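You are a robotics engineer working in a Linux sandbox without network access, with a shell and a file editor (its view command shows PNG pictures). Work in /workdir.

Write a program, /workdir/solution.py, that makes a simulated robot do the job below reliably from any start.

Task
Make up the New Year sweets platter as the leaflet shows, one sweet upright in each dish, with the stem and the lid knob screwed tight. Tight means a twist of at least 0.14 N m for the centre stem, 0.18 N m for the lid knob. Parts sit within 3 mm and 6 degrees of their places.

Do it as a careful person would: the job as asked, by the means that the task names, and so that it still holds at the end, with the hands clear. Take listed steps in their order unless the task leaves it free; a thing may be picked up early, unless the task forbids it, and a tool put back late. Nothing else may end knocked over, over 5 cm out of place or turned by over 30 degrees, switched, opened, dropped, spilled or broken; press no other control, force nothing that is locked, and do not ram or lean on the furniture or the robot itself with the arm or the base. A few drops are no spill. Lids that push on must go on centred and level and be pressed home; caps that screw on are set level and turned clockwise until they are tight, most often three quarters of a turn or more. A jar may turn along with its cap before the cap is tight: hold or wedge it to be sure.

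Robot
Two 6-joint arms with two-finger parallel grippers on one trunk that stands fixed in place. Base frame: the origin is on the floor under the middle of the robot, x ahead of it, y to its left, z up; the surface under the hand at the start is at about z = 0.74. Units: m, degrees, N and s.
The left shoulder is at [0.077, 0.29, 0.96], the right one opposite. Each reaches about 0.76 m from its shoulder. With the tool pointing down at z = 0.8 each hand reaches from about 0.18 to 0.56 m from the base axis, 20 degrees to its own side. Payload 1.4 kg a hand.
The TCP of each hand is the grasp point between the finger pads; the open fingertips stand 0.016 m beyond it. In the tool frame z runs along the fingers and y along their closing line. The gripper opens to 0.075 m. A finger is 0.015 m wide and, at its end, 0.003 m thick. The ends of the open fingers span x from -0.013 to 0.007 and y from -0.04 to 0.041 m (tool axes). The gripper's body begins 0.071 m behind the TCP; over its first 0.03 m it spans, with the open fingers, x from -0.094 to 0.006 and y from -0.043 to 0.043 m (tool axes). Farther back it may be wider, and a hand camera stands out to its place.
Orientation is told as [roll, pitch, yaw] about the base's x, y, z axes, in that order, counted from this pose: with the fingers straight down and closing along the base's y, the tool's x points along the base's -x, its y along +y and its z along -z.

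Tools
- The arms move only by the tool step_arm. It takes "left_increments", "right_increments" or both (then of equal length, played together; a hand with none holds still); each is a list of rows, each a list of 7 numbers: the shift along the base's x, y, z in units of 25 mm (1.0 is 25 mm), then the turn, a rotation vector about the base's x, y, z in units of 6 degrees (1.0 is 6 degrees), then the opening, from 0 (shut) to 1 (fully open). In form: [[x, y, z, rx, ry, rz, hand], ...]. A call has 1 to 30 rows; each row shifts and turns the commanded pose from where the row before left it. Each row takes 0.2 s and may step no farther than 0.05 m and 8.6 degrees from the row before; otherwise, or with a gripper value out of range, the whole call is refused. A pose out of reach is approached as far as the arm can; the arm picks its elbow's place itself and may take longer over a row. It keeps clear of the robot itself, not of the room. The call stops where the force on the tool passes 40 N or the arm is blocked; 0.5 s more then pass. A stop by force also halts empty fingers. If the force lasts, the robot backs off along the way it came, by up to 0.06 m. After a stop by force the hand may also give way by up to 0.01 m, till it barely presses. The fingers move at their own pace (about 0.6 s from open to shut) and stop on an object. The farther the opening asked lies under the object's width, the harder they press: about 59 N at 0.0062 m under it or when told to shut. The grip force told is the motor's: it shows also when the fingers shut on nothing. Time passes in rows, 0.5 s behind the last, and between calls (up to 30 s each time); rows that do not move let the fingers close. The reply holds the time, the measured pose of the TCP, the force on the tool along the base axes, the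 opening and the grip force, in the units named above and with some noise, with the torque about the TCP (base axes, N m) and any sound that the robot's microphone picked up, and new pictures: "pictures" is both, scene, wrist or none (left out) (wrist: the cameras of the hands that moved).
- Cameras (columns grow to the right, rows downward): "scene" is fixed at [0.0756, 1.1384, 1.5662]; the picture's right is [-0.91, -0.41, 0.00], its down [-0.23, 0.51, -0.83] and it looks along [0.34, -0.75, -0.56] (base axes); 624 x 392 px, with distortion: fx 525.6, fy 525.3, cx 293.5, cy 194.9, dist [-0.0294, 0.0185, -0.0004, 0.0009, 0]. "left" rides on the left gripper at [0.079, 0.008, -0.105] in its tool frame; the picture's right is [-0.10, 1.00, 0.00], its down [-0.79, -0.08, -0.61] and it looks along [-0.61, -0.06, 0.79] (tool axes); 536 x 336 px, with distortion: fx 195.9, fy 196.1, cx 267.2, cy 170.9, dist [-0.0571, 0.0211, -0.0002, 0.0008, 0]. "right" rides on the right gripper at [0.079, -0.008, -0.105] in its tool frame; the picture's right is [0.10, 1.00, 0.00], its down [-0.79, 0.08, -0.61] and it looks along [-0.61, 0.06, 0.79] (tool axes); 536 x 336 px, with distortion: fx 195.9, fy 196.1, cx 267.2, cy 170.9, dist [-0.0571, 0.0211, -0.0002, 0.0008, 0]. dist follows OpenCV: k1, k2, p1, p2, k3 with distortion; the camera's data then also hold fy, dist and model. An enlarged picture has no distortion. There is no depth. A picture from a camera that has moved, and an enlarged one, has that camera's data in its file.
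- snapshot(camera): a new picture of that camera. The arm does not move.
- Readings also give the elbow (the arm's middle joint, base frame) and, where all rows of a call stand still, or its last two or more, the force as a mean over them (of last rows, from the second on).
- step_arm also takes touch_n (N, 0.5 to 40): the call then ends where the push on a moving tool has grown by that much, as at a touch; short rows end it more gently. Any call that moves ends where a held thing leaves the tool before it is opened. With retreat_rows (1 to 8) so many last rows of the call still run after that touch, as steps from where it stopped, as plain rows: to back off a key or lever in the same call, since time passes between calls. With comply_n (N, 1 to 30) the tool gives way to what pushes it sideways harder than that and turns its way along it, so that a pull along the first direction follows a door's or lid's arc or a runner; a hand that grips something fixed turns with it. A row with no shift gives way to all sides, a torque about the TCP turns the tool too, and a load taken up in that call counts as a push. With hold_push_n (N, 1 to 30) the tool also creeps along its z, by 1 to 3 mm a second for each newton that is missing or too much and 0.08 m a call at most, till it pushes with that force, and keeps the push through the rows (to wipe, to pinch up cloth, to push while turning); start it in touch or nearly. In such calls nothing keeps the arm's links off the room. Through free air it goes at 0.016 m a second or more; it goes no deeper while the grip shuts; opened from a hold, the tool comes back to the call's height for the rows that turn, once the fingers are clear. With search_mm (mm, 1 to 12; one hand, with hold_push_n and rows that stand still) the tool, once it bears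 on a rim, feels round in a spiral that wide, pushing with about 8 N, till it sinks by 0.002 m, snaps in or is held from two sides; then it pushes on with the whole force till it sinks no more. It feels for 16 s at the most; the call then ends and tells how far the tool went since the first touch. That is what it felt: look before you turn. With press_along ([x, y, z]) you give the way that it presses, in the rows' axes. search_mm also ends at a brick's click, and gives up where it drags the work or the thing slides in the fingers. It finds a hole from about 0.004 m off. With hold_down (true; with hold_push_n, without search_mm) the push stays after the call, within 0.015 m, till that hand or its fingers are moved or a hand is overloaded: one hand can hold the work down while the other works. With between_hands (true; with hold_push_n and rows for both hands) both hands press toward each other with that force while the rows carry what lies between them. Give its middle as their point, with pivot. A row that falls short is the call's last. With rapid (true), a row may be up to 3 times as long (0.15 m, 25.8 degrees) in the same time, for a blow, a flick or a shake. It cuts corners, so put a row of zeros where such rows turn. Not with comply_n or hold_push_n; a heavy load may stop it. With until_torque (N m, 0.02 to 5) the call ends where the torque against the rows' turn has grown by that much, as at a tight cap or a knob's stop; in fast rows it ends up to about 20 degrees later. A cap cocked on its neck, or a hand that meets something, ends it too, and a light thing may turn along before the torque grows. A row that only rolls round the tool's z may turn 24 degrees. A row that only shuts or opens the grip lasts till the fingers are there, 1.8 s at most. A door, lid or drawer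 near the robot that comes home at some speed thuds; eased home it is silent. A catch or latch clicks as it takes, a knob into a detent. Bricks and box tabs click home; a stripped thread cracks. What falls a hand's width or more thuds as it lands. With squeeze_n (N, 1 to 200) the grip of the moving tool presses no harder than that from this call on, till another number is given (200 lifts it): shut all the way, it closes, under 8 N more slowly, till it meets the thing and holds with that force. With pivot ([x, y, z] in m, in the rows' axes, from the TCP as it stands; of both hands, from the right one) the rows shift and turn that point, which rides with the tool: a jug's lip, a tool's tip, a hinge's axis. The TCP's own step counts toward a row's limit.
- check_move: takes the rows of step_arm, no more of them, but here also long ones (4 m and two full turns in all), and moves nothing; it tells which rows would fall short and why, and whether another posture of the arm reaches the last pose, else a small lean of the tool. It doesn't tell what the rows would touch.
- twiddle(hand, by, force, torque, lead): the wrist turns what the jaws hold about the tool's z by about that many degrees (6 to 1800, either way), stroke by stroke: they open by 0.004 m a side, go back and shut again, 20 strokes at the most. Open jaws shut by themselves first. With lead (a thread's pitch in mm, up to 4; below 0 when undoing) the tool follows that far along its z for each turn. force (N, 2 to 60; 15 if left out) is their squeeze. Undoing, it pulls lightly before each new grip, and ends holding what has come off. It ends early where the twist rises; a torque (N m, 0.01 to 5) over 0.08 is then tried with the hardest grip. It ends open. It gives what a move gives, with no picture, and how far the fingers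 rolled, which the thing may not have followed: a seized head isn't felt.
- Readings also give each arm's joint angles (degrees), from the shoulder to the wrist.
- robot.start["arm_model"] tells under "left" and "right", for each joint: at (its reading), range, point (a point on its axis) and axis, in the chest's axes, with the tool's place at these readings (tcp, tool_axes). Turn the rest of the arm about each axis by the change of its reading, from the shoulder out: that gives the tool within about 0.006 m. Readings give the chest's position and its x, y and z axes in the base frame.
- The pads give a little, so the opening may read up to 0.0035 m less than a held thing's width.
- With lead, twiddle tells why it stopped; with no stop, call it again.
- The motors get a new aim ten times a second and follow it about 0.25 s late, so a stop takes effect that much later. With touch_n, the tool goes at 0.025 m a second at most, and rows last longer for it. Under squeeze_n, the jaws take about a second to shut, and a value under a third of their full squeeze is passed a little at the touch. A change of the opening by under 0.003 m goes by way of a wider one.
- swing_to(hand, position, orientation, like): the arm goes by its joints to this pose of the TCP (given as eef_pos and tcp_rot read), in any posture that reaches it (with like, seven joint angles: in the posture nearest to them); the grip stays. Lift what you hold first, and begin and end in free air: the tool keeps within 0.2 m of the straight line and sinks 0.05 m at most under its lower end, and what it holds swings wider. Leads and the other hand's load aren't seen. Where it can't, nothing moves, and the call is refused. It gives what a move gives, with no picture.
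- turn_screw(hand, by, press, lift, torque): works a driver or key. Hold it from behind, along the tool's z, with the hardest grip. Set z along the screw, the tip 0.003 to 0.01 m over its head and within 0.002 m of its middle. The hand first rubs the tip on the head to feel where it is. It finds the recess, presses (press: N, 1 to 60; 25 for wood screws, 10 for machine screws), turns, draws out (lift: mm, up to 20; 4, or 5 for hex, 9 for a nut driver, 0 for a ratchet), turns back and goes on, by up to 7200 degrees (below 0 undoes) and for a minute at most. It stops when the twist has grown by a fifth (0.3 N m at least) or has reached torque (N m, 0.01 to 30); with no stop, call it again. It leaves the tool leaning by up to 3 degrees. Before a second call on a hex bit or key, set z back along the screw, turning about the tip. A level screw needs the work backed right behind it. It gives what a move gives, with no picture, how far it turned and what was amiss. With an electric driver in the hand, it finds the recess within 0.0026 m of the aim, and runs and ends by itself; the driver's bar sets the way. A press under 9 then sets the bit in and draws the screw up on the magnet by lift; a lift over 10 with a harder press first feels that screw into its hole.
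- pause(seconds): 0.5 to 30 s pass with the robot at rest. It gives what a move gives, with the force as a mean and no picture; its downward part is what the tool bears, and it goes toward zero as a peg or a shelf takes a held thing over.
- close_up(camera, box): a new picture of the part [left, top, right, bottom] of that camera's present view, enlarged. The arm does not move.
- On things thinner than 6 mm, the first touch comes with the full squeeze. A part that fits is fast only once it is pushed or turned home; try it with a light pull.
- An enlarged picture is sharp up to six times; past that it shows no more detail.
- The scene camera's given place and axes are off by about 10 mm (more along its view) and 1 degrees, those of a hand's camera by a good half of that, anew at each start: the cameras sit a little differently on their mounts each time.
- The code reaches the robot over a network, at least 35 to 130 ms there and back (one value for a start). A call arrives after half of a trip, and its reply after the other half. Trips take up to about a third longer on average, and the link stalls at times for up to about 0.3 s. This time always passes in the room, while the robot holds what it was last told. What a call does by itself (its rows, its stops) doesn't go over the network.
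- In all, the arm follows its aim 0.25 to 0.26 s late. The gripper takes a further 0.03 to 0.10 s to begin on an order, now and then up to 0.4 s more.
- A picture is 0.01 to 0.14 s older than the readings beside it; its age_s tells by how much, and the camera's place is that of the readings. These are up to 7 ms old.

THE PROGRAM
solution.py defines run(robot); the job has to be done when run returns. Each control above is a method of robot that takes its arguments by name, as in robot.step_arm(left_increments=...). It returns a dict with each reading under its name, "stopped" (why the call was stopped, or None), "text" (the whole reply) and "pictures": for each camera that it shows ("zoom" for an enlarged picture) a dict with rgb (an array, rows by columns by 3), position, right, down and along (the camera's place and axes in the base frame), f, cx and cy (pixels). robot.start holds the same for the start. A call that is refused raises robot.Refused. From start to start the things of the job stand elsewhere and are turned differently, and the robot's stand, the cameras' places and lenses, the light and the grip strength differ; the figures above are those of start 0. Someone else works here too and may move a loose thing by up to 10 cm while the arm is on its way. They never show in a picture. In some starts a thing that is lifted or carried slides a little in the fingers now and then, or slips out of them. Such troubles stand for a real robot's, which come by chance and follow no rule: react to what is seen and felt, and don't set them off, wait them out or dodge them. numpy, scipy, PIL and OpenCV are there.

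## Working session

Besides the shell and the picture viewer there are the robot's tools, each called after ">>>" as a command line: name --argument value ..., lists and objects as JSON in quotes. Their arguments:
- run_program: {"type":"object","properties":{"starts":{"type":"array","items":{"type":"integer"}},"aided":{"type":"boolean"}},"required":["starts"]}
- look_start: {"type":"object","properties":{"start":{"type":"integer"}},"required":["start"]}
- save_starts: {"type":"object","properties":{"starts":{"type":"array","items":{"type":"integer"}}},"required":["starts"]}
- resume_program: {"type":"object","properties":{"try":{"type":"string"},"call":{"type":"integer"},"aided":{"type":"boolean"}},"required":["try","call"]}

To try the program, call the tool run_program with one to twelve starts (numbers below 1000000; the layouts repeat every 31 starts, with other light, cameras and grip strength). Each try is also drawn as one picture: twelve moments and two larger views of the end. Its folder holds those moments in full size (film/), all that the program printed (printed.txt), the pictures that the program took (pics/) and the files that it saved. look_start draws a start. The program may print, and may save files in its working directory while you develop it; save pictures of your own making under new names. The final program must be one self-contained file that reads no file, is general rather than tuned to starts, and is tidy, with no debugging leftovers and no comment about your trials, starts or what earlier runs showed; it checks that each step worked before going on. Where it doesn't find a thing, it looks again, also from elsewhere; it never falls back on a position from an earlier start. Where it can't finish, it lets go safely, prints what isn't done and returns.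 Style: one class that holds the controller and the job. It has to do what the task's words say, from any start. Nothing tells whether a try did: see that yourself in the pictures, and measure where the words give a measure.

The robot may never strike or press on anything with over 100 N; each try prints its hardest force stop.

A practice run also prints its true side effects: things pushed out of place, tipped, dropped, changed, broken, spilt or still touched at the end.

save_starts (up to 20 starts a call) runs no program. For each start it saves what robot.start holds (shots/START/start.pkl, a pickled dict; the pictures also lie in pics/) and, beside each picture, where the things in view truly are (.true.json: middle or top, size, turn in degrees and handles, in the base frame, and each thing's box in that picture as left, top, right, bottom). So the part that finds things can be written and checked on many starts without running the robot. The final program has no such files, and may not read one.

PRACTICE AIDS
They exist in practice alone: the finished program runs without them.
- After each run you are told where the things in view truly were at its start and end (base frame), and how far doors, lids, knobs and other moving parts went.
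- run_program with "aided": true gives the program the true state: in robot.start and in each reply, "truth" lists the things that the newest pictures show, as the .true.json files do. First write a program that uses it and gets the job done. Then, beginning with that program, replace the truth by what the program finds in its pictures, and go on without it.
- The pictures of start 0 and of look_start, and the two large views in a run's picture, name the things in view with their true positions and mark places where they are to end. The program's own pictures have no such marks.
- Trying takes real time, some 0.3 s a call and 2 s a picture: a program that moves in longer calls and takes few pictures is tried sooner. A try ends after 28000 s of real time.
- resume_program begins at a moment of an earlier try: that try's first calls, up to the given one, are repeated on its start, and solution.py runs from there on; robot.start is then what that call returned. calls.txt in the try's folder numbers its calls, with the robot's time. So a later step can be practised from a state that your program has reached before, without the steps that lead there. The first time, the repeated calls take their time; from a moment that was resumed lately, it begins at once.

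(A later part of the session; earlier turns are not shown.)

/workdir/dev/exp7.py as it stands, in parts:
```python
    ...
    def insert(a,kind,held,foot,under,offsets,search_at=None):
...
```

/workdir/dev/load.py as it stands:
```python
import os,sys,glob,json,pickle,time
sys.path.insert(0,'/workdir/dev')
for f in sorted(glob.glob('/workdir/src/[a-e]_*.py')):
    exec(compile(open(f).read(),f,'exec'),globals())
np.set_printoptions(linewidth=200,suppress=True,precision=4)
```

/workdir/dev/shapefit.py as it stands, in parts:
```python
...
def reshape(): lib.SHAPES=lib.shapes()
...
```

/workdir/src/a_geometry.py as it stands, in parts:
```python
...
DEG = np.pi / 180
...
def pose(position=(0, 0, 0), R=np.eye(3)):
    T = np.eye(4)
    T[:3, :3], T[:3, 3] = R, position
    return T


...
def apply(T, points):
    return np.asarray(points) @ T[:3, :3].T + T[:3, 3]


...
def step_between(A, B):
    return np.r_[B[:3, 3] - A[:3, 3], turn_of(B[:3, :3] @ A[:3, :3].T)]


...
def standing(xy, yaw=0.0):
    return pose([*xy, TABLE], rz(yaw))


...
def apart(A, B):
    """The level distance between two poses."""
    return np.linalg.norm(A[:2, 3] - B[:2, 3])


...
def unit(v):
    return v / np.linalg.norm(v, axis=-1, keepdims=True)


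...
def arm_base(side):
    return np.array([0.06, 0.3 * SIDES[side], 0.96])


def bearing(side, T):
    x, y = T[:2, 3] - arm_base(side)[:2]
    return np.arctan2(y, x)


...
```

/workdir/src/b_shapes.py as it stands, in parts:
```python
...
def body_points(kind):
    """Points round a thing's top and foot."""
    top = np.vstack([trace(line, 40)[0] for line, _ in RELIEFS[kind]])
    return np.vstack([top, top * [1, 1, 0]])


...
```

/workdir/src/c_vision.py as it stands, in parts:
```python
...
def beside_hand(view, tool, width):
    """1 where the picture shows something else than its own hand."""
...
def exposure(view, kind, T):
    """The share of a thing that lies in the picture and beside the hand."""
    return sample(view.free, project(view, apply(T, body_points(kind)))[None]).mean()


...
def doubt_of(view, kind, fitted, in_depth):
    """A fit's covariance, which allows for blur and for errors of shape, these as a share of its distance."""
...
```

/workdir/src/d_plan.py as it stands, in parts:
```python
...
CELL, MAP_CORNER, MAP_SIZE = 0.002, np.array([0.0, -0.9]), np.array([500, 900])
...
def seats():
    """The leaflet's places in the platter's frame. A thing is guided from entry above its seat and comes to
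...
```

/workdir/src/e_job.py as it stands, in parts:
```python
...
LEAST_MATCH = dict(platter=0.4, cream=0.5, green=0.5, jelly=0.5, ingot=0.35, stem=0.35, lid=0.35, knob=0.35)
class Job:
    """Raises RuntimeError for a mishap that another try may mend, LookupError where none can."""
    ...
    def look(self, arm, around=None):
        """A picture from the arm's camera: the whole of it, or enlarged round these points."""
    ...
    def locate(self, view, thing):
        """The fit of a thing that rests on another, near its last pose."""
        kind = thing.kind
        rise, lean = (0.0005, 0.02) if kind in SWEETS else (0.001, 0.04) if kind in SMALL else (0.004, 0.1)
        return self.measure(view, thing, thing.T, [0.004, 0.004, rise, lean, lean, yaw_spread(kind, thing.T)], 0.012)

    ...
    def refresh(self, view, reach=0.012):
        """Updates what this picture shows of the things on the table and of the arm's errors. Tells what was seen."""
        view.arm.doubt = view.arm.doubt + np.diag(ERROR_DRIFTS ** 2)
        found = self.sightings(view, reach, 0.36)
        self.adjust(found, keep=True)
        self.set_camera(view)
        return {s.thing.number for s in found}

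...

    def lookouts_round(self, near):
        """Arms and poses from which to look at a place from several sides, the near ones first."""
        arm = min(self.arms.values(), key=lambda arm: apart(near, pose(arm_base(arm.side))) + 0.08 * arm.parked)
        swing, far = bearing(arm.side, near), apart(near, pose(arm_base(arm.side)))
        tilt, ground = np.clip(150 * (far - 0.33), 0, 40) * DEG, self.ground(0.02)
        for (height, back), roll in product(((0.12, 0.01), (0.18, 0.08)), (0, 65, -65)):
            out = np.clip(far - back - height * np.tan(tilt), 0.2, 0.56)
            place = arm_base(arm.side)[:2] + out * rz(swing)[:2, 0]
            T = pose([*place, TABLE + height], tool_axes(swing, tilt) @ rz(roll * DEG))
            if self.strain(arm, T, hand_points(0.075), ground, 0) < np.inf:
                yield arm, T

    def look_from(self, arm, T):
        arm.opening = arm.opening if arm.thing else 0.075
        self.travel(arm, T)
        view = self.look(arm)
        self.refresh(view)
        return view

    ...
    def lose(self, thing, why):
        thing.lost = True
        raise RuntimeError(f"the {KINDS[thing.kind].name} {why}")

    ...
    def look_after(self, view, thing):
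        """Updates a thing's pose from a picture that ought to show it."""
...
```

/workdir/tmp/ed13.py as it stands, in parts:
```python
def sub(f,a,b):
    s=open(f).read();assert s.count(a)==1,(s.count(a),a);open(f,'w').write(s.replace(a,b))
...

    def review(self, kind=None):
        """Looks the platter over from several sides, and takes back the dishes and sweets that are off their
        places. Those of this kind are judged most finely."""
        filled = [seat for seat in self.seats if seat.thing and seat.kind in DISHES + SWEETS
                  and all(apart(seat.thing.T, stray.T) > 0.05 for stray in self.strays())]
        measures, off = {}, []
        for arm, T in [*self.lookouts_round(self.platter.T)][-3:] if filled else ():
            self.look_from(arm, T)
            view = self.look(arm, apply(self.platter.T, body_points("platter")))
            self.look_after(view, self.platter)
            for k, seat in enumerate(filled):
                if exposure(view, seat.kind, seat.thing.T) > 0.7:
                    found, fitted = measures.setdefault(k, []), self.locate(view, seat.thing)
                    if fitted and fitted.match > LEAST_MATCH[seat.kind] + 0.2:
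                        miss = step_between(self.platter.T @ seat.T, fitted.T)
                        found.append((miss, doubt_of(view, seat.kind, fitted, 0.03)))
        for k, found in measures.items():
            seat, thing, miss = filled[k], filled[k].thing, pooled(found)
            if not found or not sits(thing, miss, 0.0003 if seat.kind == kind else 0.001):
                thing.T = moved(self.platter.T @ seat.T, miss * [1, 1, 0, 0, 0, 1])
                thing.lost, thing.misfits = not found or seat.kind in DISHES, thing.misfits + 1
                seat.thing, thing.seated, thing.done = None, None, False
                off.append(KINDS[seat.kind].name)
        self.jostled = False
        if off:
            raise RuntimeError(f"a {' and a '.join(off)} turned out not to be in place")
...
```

```bash
cd /workdir && cat > tmp/m6.py <<'EOF'
import sys;sys.path.insert(0,'/workdir/dev')
from load import *
S=pickle.load(open('/workdir/runs/025_start101/log.pkl','rb'));st=S['states'];n=[k for k,v in st.items() if v[1]==('lid',)][0]
import zlib
D=pickle.loads(st[n][2]);j=Job.__new__(Job);j.room=np.frombuffer(zlib.decompress(D.pop('room_z')),np.float32).reshape(MAP_SIZE).copy();vars(j).update(D)
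def show(poses):
    for arm,T in poses:
        C=T@arm.mount;ray=j.platter.T[:3,3]-C[:3,3];v=SimpleNamespace(T=C,image=np.zeros((336,536,3)),**arm.lens);v.free=beside_hand(v,T,.075)
        print(' ',arm.side,'dist %.3f ang %.0f az %.0f'%(np.linalg.norm(ray),np.arccos(-unit(ray)[2])/DEG,np.arctan2(-ray[1],-ray[0])/DEG),'exposure',np.round([exposure(v,s.kind,j.platter.T@s.T) for s in j.seats[3:]],1))
for xy in ((.40,.03),(.44,0),(.47,.05),(.55,0.1)):
    j.platter.T=standing(xy)
    for t in j.things:
        if t.seated is not None: t.T=j.platter.T@t.seated
    for side in ('left','right'):
        for a in j.arms.values(): a.parked=a.side!=side
        print(xy,side);show([*eval(sys.argv[1])])
EOF
python3 tmp/m6.py "j.lookouts_round(j.platter.T)"; grep -n "def tool_axes" -A5 src/a_geometry.py;  grep -n "def bearing" -A5 src/a_geometry.py; grep -n "def arm_base" -A3 src/a_geometry.py
```

```text
(0.4, 0.03) left
  left dist 0.249 ang 37 az 139 exposure [0.9 0.8 1.  1.  1.  1.  1.  1.  0.9 0.9 1.  1. ]
  left dist 0.247 ang 30 az 104 exposure [1.  1.  0.7 1.  1.  1.  0.9 0.9 1.  1.  0.9 0.8]
  left dist 0.247 ang 32 az 173 exposure [0.9 1.  0.8 1.  1.  1.  0.8 1.  0.9 1.  1.  1. ]
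  left dist 0.350 ang 42 az 140 exposure [0.8 1.  0.9 0.9 1.  1.  1.  1.  1.  1.  1.  1. ]
  left dist 0.338 ang 36 az 119 exposure [1.  1.  1.  1.  1.  1.  1.  1.  0.8 0.9 0.9 1. ]
  left dist 0.342 ang 38 az 161 exposure [0.9 0.8 1.  1.  1.  1.  1.  1.  1.  1.  1.  1. ]
(0.4, 0.03) right
  right dist 0.253 ang 42 az -133 exposure [0.9 0.8 1.  1.  1.  0.9 1.  1.  1.  1.  1.  1. ]
  right dist 0.252 ang 37 az -163 exposure [1.  1.  1.  1.  1.  1.  0.8 1.  1.  1.  0.9 1. ]
  right dist 0.252 ang 34 az -104 exposure [1.  1.  0.9 0.9 1.  1.  0.9 1.  1.  1.  0.7 1. ]
  right dist 0.362 ang 47 az -134 exposure [0.9 1.  1.  1.  1.  1.  1.  1.  1.  1.  1.  1. ]
  right dist 0.351 ang 40 az -116 exposure [1.  1.  1.  1.  0.9 0.9 1.  1.  1.  1.  1.  1. ]
(0.44, 0) left
  left dist 0.255 ang 43 az 139 exposure [0.9 0.9 1.  1.  1.  1.  1.  1.  1.  0.9 1.  1. ]
  left dist 0.253 ang 36 az 111 exposure [1.  1.  0.8 1.  1.  1.  0.9 1.  1.  1.  1.  0.9]
  left dist 0.254 ang 38 az 168 exposure [1.  1.  0.8 1.  1.  1.  0.8 1.  1.  1.  1.  1. ]
  left dist 0.366 ang 48 az 140 exposure [0.9 1.  1.  1.  1.  1.  1.  1.  1.  1.  1.  1. ]
  left dist 0.355 ang 41 az 123 exposure [1.  1.  1.  1.  1.  1.  1.  1.  1.  1.  0.9 1. ]
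  left dist 0.358 ang 43 az 158 exposure [1.  0.9 1.  1.  1.  1.  1.  1.  1.  1.  1.  1. ]
(0.44, 0) right
  right dist 0.255 ang 44 az -139 exposure [0.9 0.9 1.  1.  1.  1.  1.  1.  1.  1.  1.  1. ]
  right dist 0.254 ang 38 az -168 exposure [1.  1.  1.  1.  1.  1.  0.8 1.  1.  1.  0.8 1. ]
  right dist 0.253 ang 36 az -111 exposure [1.  1.  1.  0.9 1.  1.  0.9 1.  1.  1.  0.8 1. ]
  right dist 0.365 ang 48 az -140 exposure [1. 1. 1. 1. 1. 1. 1. 1. 1. 1. 1. 1.]
  right dist 0.358 ang 43 az -158 exposure [1.  0.9 1.  1.  1.  1.  1.  1.  1.  1.  1.  1. ]
  right dist 0.355 ang 41 az -123 exposure [1. 1. 1. 1. 1. 1. 1. 1. 1. 1. 1. 1.]
(0.47, 0.05) left
  left dist 0.255 ang 43 az 146 exposure [0.9 1.  1.  1.  1.  1.  1.  1.  1.  1.  1.  1. ]
  left dist 0.253 ang 35 az 117 exposure [1.  1.  0.8 1.  0.9 1.  0.9 1.  1.  1.  1.  0.8]
  left dist 0.253 ang 37 az 175 exposure [1.  0.9 0.9 1.  0.9 0.9 0.9 1.  0.9 1.  1.  1. ]
  left dist 0.364 ang 47 az 147 exposure [0.9 1.  1.  1.  1.  1.  1.  1.  1.  1.  1.  1. ]
  left dist 0.353 ang 41 az 130 exposure [1.  1.  1.  1.  1.  1.  1.  1.  1.  1.  0.9 1. ]
  left dist 0.356 ang 43 az 165 exposure [1.  0.9 1.  1.  1.  1.  1.  1.  1.  1.  1.  1. ]
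(0.47, 0.05) right
  right dist 0.265 ang 51 az -137 exposure [1.  0.9 1.  1.  1.  1.  1.  1.  1.  1.  1.  1. ]
  right dist 0.264 ang 45 az -161 exposure [1.  1.  1.  1.  1.  1.  0.9 1.  1.  1.  0.9 1. ]
  right dist 0.264 ang 42 az -114 exposure [1.  1.  1.  1.  1.  1.  0.9 1.  1.  1.  0.8 1. ]
  right dist 0.386 ang 54 az -138 exposure [1. 1. 1. 1. 1. 1. 1. 1. 1. 1. 1. 1.]
  right dist 0.380 ang 49 az -153 exposure [1. 1. 1. 1. 1. 1. 1. 1. 1. 1. 1. 1.]
  right dist 0.377 ang 47 az -124 exposure [1. 1. 1. 1. 1. 1. 1. 1. 1. 1. 1. 1.]
(0.55, 0.1) left
  left dist 0.263 ang 49 az 156 exposure [1. 1. 1. 1. 1. 1. 1. 1. 1. 1. 1. 1.]
  left dist 0.262 ang 41 az 132 exposure [1.  1.  0.8 1.  0.9 1.  0.9 1.  0.9 1.  1.  1. ]
  left dist 0.262 ang 43 az -180 exposure [1.  1.  1.  1.  0.9 0.9 1.  1.  0.9 1.  1.  1. ]
  left dist 0.382 ang 53 az 156 exposure [1. 1. 1. 1. 1. 1. 1. 1. 1. 1. 1. 1.]
  left dist 0.373 ang 46 az 142 exposure [1. 1. 1. 1. 1. 1. 1. 1. 1. 1. 1. 1.]
  left dist 0.375 ang 48 az 172 exposure [1. 1. 1. 1. 1. 1. 1. 1. 1. 1. 1. 1.]
(0.55, 0.1) right
  left dist 0.263 ang 49 az 156 exposure [1. 1. 1. 1. 1. 1. 1. 1. 1. 1. 1. 1.]
  left dist 0.262 ang 41 az 132 exposure [1.  1.  0.8 1.  0.9 1.  0.9 1.  0.9 1.  1.  1. ]
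  left dist 0.262 ang 43 az -180 exposure [1.  1.  1.  1.  0.9 0.9 1.  1.  0.9 1.  1.  1. ]
  left dist 0.382 ang 53 az 156 exposure [1. 1. 1. 1. 1. 1. 1. 1. 1. 1. 1. 1.]
  left dist 0.373 ang 46 az 142 exposure [1. 1. 1. 1. 1. 1. 1. 1. 1. 1. 1. 1.]
  left dist 0.375 ang 48 az 172 exposure [1. 1. 1. 1. 1. 1. 1. 1. 1. 1. 1. 1.]
201:def tool_axes(yaw, tilt=0.0):
202-    """Fingers down and closing level, leant by tilt so that they point out along yaw."""
203-    return rz(yaw) @ ry(-tilt) @ DOWN
204-
205-
206-def sweep(side, A, B, reach):
115:def bearing(side, T):
116-    x, y = T[:2, 3] - arm_base(side)[:2]
117-    return np.arctan2(y, x)
118-
119-
120-def chain(side, q):
111:def arm_base(side):
112-    return np.array([0.06, 0.3 * SIDES[side], 0.96])
113-
114-
```

```bash
cd /workdir && cat > tmp/ed14.py <<'EOF'
exec(open('/workdir/tmp/ed13.py').read().split('sub(V,')[0])
sub(E,'''    def lookouts_round(self, near):
        """Arms and poses from which to look at a place from several sides, the near ones first."""
        arm = min(self.arms.values(), key=lambda arm: apart(near, pose(arm_base(arm.side))) + 0.08 * arm.parked)
        swing, far = bearing(arm.side, near), apart(near, pose(arm_base(arm.side)))
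        tilt, ground = np.clip(150 * (far - 0.33), 0, 40) * DEG, self.ground(0.02)
        for (height, back), roll in product(((0.12, 0.01), (0.18, 0.08)), (0, 65, -65)):
''','''    def lookouts_round(self, near):
        """Arms and poses from which to look at a place from several sides, the near ones first."""
        arm = min(self.arms.values(), key=lambda arm: apart(near, pose(arm_base(arm.side))) + 0.08 * arm.parked)
        return self.lookouts_of(arm, near, [(0.12, 0.01), (0.18, 0.08)], (0, 65, -65))

    def lookouts_of(self, arm, near, stands, rolls):
        """The arm and its poses for a look at a place: at these heights and distances back, rolled by these angles."""
        swing, far = bearing(arm.side, near), apart(near, pose(arm_base(arm.side)))
        tilt, ground = np.clip(150 * (far - 0.33), 0, 40) * DEG, self.ground(0.02)
        for (height, back), roll in product(stands, rolls):
''')
sub(E,'''        measures, off = {}, []
        for arm, T in [*self.lookouts_round(self.platter.T)][-3:] if filled else ():
            self.look_from(arm, T)
            view = self.look(arm, apply(self.platter.T, body_points("platter")))
            self.look_after(view, self.platter)
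            for k, seat in enumerate(filled):
                if exposure(view, seat.kind, seat.thing.T) > 0.7:
                    found, fitted = measures.setdefault(k, []), self.locate(view, seat.thing)
                    if fitted and fitted.match > LEAST_MATCH[seat.kind] + 0.2:
                        miss = step_between(self.platter.T @ seat.T, fitted.T)
                        found.append((miss, doubt_of(view, seat.kind, fitted, 0.03)))
        for k, found in measures.items():
''','''        off = []
        for k, found in self.measure_seats(filled).items() if filled else ():
''')
sub(E,'''    def review(self, kind=None):
        """Looks the platter over from several sides, and takes back the dishes and sweets that are off their
        places. Those of this kind are judged most finely."""
''','''    def measure_seats(self, filled):
        """Looks at the platter with both hands. Tells for each of these seats that comes into view, by its
        index, how far off it the pictures show its thing."""
        measures, arms = {}, sorted(self.arms.values(), key=lambda arm: arm.parked)
        for arm, T in [way for arm in arms for way in self.lookouts_of(arm, self.platter.T, [(0.12, 0)], (70, -70))]:
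            self.look_from(arm, T)
            view = self.look(arm, apply(self.platter.T, body_points("platter")))
            for k, seat in enumerate(filled) if self.platter.number in self.refresh(view) else ():
                if exposure(view, seat.kind, seat.thing.T) > 0.7:
                    found, fitted = measures.setdefault(k, []), self.locate(view, seat.thing)
                    if fitted and fitted.match > LEAST_MATCH[seat.kind] + 0.2:
                        miss = step_between(self.platter.T @ seat.T, fitted.T)
                        found.append((miss, doubt_of(view, seat.kind, fitted, 0.03)))
        if not measures:
            self.lose(self.platter, "is not where it was")
        return measures

    def review(self, kind=None):
        """Takes back the dishes and sweets that are off their places. Those of this kind are judged most finely."""
''')
EOF
python3 tmp/ed14.py && awk 'length>120{print FILENAME": "FNR}' src/*.py; sed -i 's/    for side in (.left.,.right.):/    for side in ("left",):/' tmp/m6.py; python3 tmp/m6.py "[way for arm in j.arms.values() for way in j.lookouts_of(arm, j.platter.T, [(0.12, 0)], (70, -70))]"; python3 tmp/m6.py "[way for arm in j.arms.values() for way in j.lookouts_of(arm, j.platter.T, [(0.13, -0.025)], (70, -70))]"
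```

```text
(0.4, 0.03) left
  left dist 0.243 ang 27 az 98 exposure [1.  1.  0.7 1.  1.  1.  0.9 0.9 1.  1.  0.9 0.9]
  left dist 0.243 ang 29 az 179 exposure [1.  1.  0.8 1.  1.  1.  0.8 1.  0.8 1.  1.  1. ]
  right dist 0.247 ang 34 az -167 exposure [1.  1.  1.  1.  0.9 1.  0.8 1.  1.  1.  0.8 1. ]
  right dist 0.247 ang 32 az -99 exposure [1.  1.  1.  0.9 1.  1.  0.9 0.9 1.  1.  0.7 1. ]
(0.44, 0) left
  left dist 0.248 ang 33 az 107 exposure [1.  1.  0.7 1.  1.  1.  0.9 0.9 1.  1.  1.  0.9]
  left dist 0.248 ang 35 az 172 exposure [1.  1.  0.8 1.  1.  1.  0.8 1.  0.8 1.  1.  1. ]
  right dist 0.248 ang 35 az -172 exposure [1.  1.  1.  1.  0.8 1.  0.8 1.  1.  1.  0.8 1. ]
  right dist 0.248 ang 33 az -107 exposure [1.  1.  1.  0.9 1.  1.  0.9 0.9 1.  1.  0.7 1. ]
(0.47, 0.05) left
  left dist 0.248 ang 32 az 113 exposure [1.  1.  0.7 1.  0.9 1.  0.9 0.9 1.  1.  1.  0.9]
  left dist 0.248 ang 35 az 179 exposure [1.  1.  0.8 1.  0.9 0.9 0.8 1.  0.8 1.  1.  1. ]
  right dist 0.258 ang 42 az -164 exposure [1.  1.  1.  1.  0.9 1.  0.8 1.  1.  1.  0.8 1. ]
  right dist 0.258 ang 39 az -111 exposure [1.  1.  1.  1.  1.  1.  0.9 1.  1.  1.  0.7 1. ]
(0.55, 0.1) left
  left dist 0.256 ang 38 az 129 exposure [1.  1.  0.8 1.  0.9 1.  0.9 1.  0.9 1.  1.  1. ]
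  left dist 0.256 ang 41 az -177 exposure [1.  1.  1.  1.  0.9 0.9 0.9 1.  0.8 1.  1.  1. ]
  right dist 0.273 ang 49 az -161 exposure [1.  1.  1.  1.  0.9 1.  0.9 1.  0.9 1.  0.9 1. ]
  right dist 0.273 ang 47 az -118 exposure [1.  1.  1.  1.  1.  1.  0.9 1.  1.  1.  0.7 1. ]
(0.4, 0.03) left
  left dist 0.245 ang 23 az 89 exposure [1.  1.  0.6 1.  0.9 1.  0.9 1.  0.8 1.  1.  1. ]
  left dist 0.244 ang 25 az -174 exposure [1.  1.  0.9 0.7 1.  1.  0.7 1.  0.7 1.  1.  1. ]
  right dist 0.246 ang 29 az -172 exposure [1.  1.  1.  1.  0.8 1.  0.7 1.  1.  1.  0.9 0.7]
  right dist 0.248 ang 27 az -93 exposure [1.  1.  1.  1.  1.  1.  0.8 0.9 1.  1.  0.6 1. ]
(0.44, 0) left
  left dist 0.249 ang 28 az 101 exposure [1.  1.  0.6 1.  0.9 1.  0.8 0.9 0.9 1.  1.  1. ]
  left dist 0.247 ang 31 az 177 exposure [1.  1.  0.9 0.8 1.  1.  0.7 1.  0.7 1.  1.  1. ]
  right dist 0.247 ang 31 az -177 exposure [1.  1.  1.  1.  0.7 1.  0.7 1.  1.  1.  0.9 0.8]
  right dist 0.248 ang 29 az -101 exposure [1.  1.  1.  1.  0.9 1.  0.9 0.9 0.9 1.  0.6 1. ]
(0.47, 0.05) left
  left dist 0.248 ang 28 az 107 exposure [1.  1.  0.6 1.  0.9 1.  1.  1.  0.8 1.  1.  1. ]
  left dist 0.247 ang 30 az -176 exposure [1.  1.  0.9 0.9 1.  1.  0.7 1.  0.7 1.  1.  1. ]
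  right dist 0.255 ang 38 az -167 exposure [1.  1.  1.  1.  0.8 1.  0.7 1.  1.  1.  0.9 0.9]
  right dist 0.256 ang 35 az -108 exposure [1.  1.  1.  1.  1.  1.  0.9 0.9 1.  1.  0.6 1. ]
(0.55, 0.1) left
  left dist 0.254 ang 34 az 125 exposure [1.  1.  0.7 1.  0.8 1.  1.  1.  0.9 1.  1.  1. ]
  left dist 0.253 ang 36 az -174 exposure [1.  1.  0.8 1.  0.9 0.9 0.8 1.  0.7 0.9 1.  1. ]
  right dist 0.268 ang 46 az -163 exposure [1.  1.  1.  1.  0.8 1.  0.8 1.  1.  1.  0.9 1. ]
  right dist 0.270 ang 43 az -116 exposure [1.  1.  1.  1.  1.  1.  0.9 1.  1.  1.  0.6 1. ]
```

```bash
cd /workdir && ls src dev tmp | head -150 && wc -l src/*.py
```

```text
dev:
build.py
cal.py
drops.py
ed.py
exp1.py
exp10.py
exp2.py
exp3.py
exp4.py
exp5.py
exp6.py
exp7.py
exp8.py
exp9.py
harness.py
kin.py
lib.py
load.py
mkexp.py
mkshort.py
mock.py
mock0.py
mont.py
motion0.py
plot.py
quick.py
replay.py
report.py
resume.py
resurvey.py
shapefit.py
sheet.py
short.py
show.py
spy.py
verdict.py
vis.py
vis0.py

src:
a_geometry.py
b_shapes.py
c_vision.py
d_plan.py
e_job.py

tmp:
D.pkl
D2.pkl
V.pkl
X.pkl
a1.py
a2.out
a2.py
a3.py
a4.py
att.pkl
att_out.pkl
b.png
b1.py
b2.pkl
b2.py
b3.png
b3.py
b4.py
b5.py
b6.png
b6.py
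b7.png
b7.py
b8.png
b8.py
c1.py
c2.py
c3.py
c4.py
c5.py
c6.py
c7.py
c8.py
c9.py
d1.py
d2.py
d3.py
d4.py
d5.py
e21.py
e22.py
ed1.py
ed11.py
ed12.py
ed13.py
ed14.py
ed15.py
ed2.py
ed3.py
ed4.py
ed5.py
ed6.py
end026.txt
g0.png
g1.png
g2.png
held.pkl
heldfits.pkl
idx
k1.py
k2.py
k3.py
k4.py
k5.py
k6.py
k7.py
k8.py
k9.py
kin0.py
l1.py
l2.py
m1.log
m1.out
m1.py
m1.txt
m1_025_start101.pkl
m1_025_start102.pkl
m1_025_start103.pkl
m1_025_start104.pkl
m1_025_start105.pkl
m1_025_start108.pkl
m1_025_start109.pkl
m1_025_start110.pkl
m1_025_start93.pkl
m1_025_start94.pkl
m1_025_start96.pkl
m1_025_start98.pkl
m2.out
m2.py
m2.txt
m3.py
m4.py
m5.py
m6.py
ma.txt
mock0.txt
mock1.txt
mock10.txt
mock11.txt
mock12.txt
mock13.txt
mock14.txt
   269 src/a_geometry.py
   204 src/b_shapes.py
   284 src/c_vision.py
   131 src/d_plan.py
  1043 src/e_job.py
  1931 total
```

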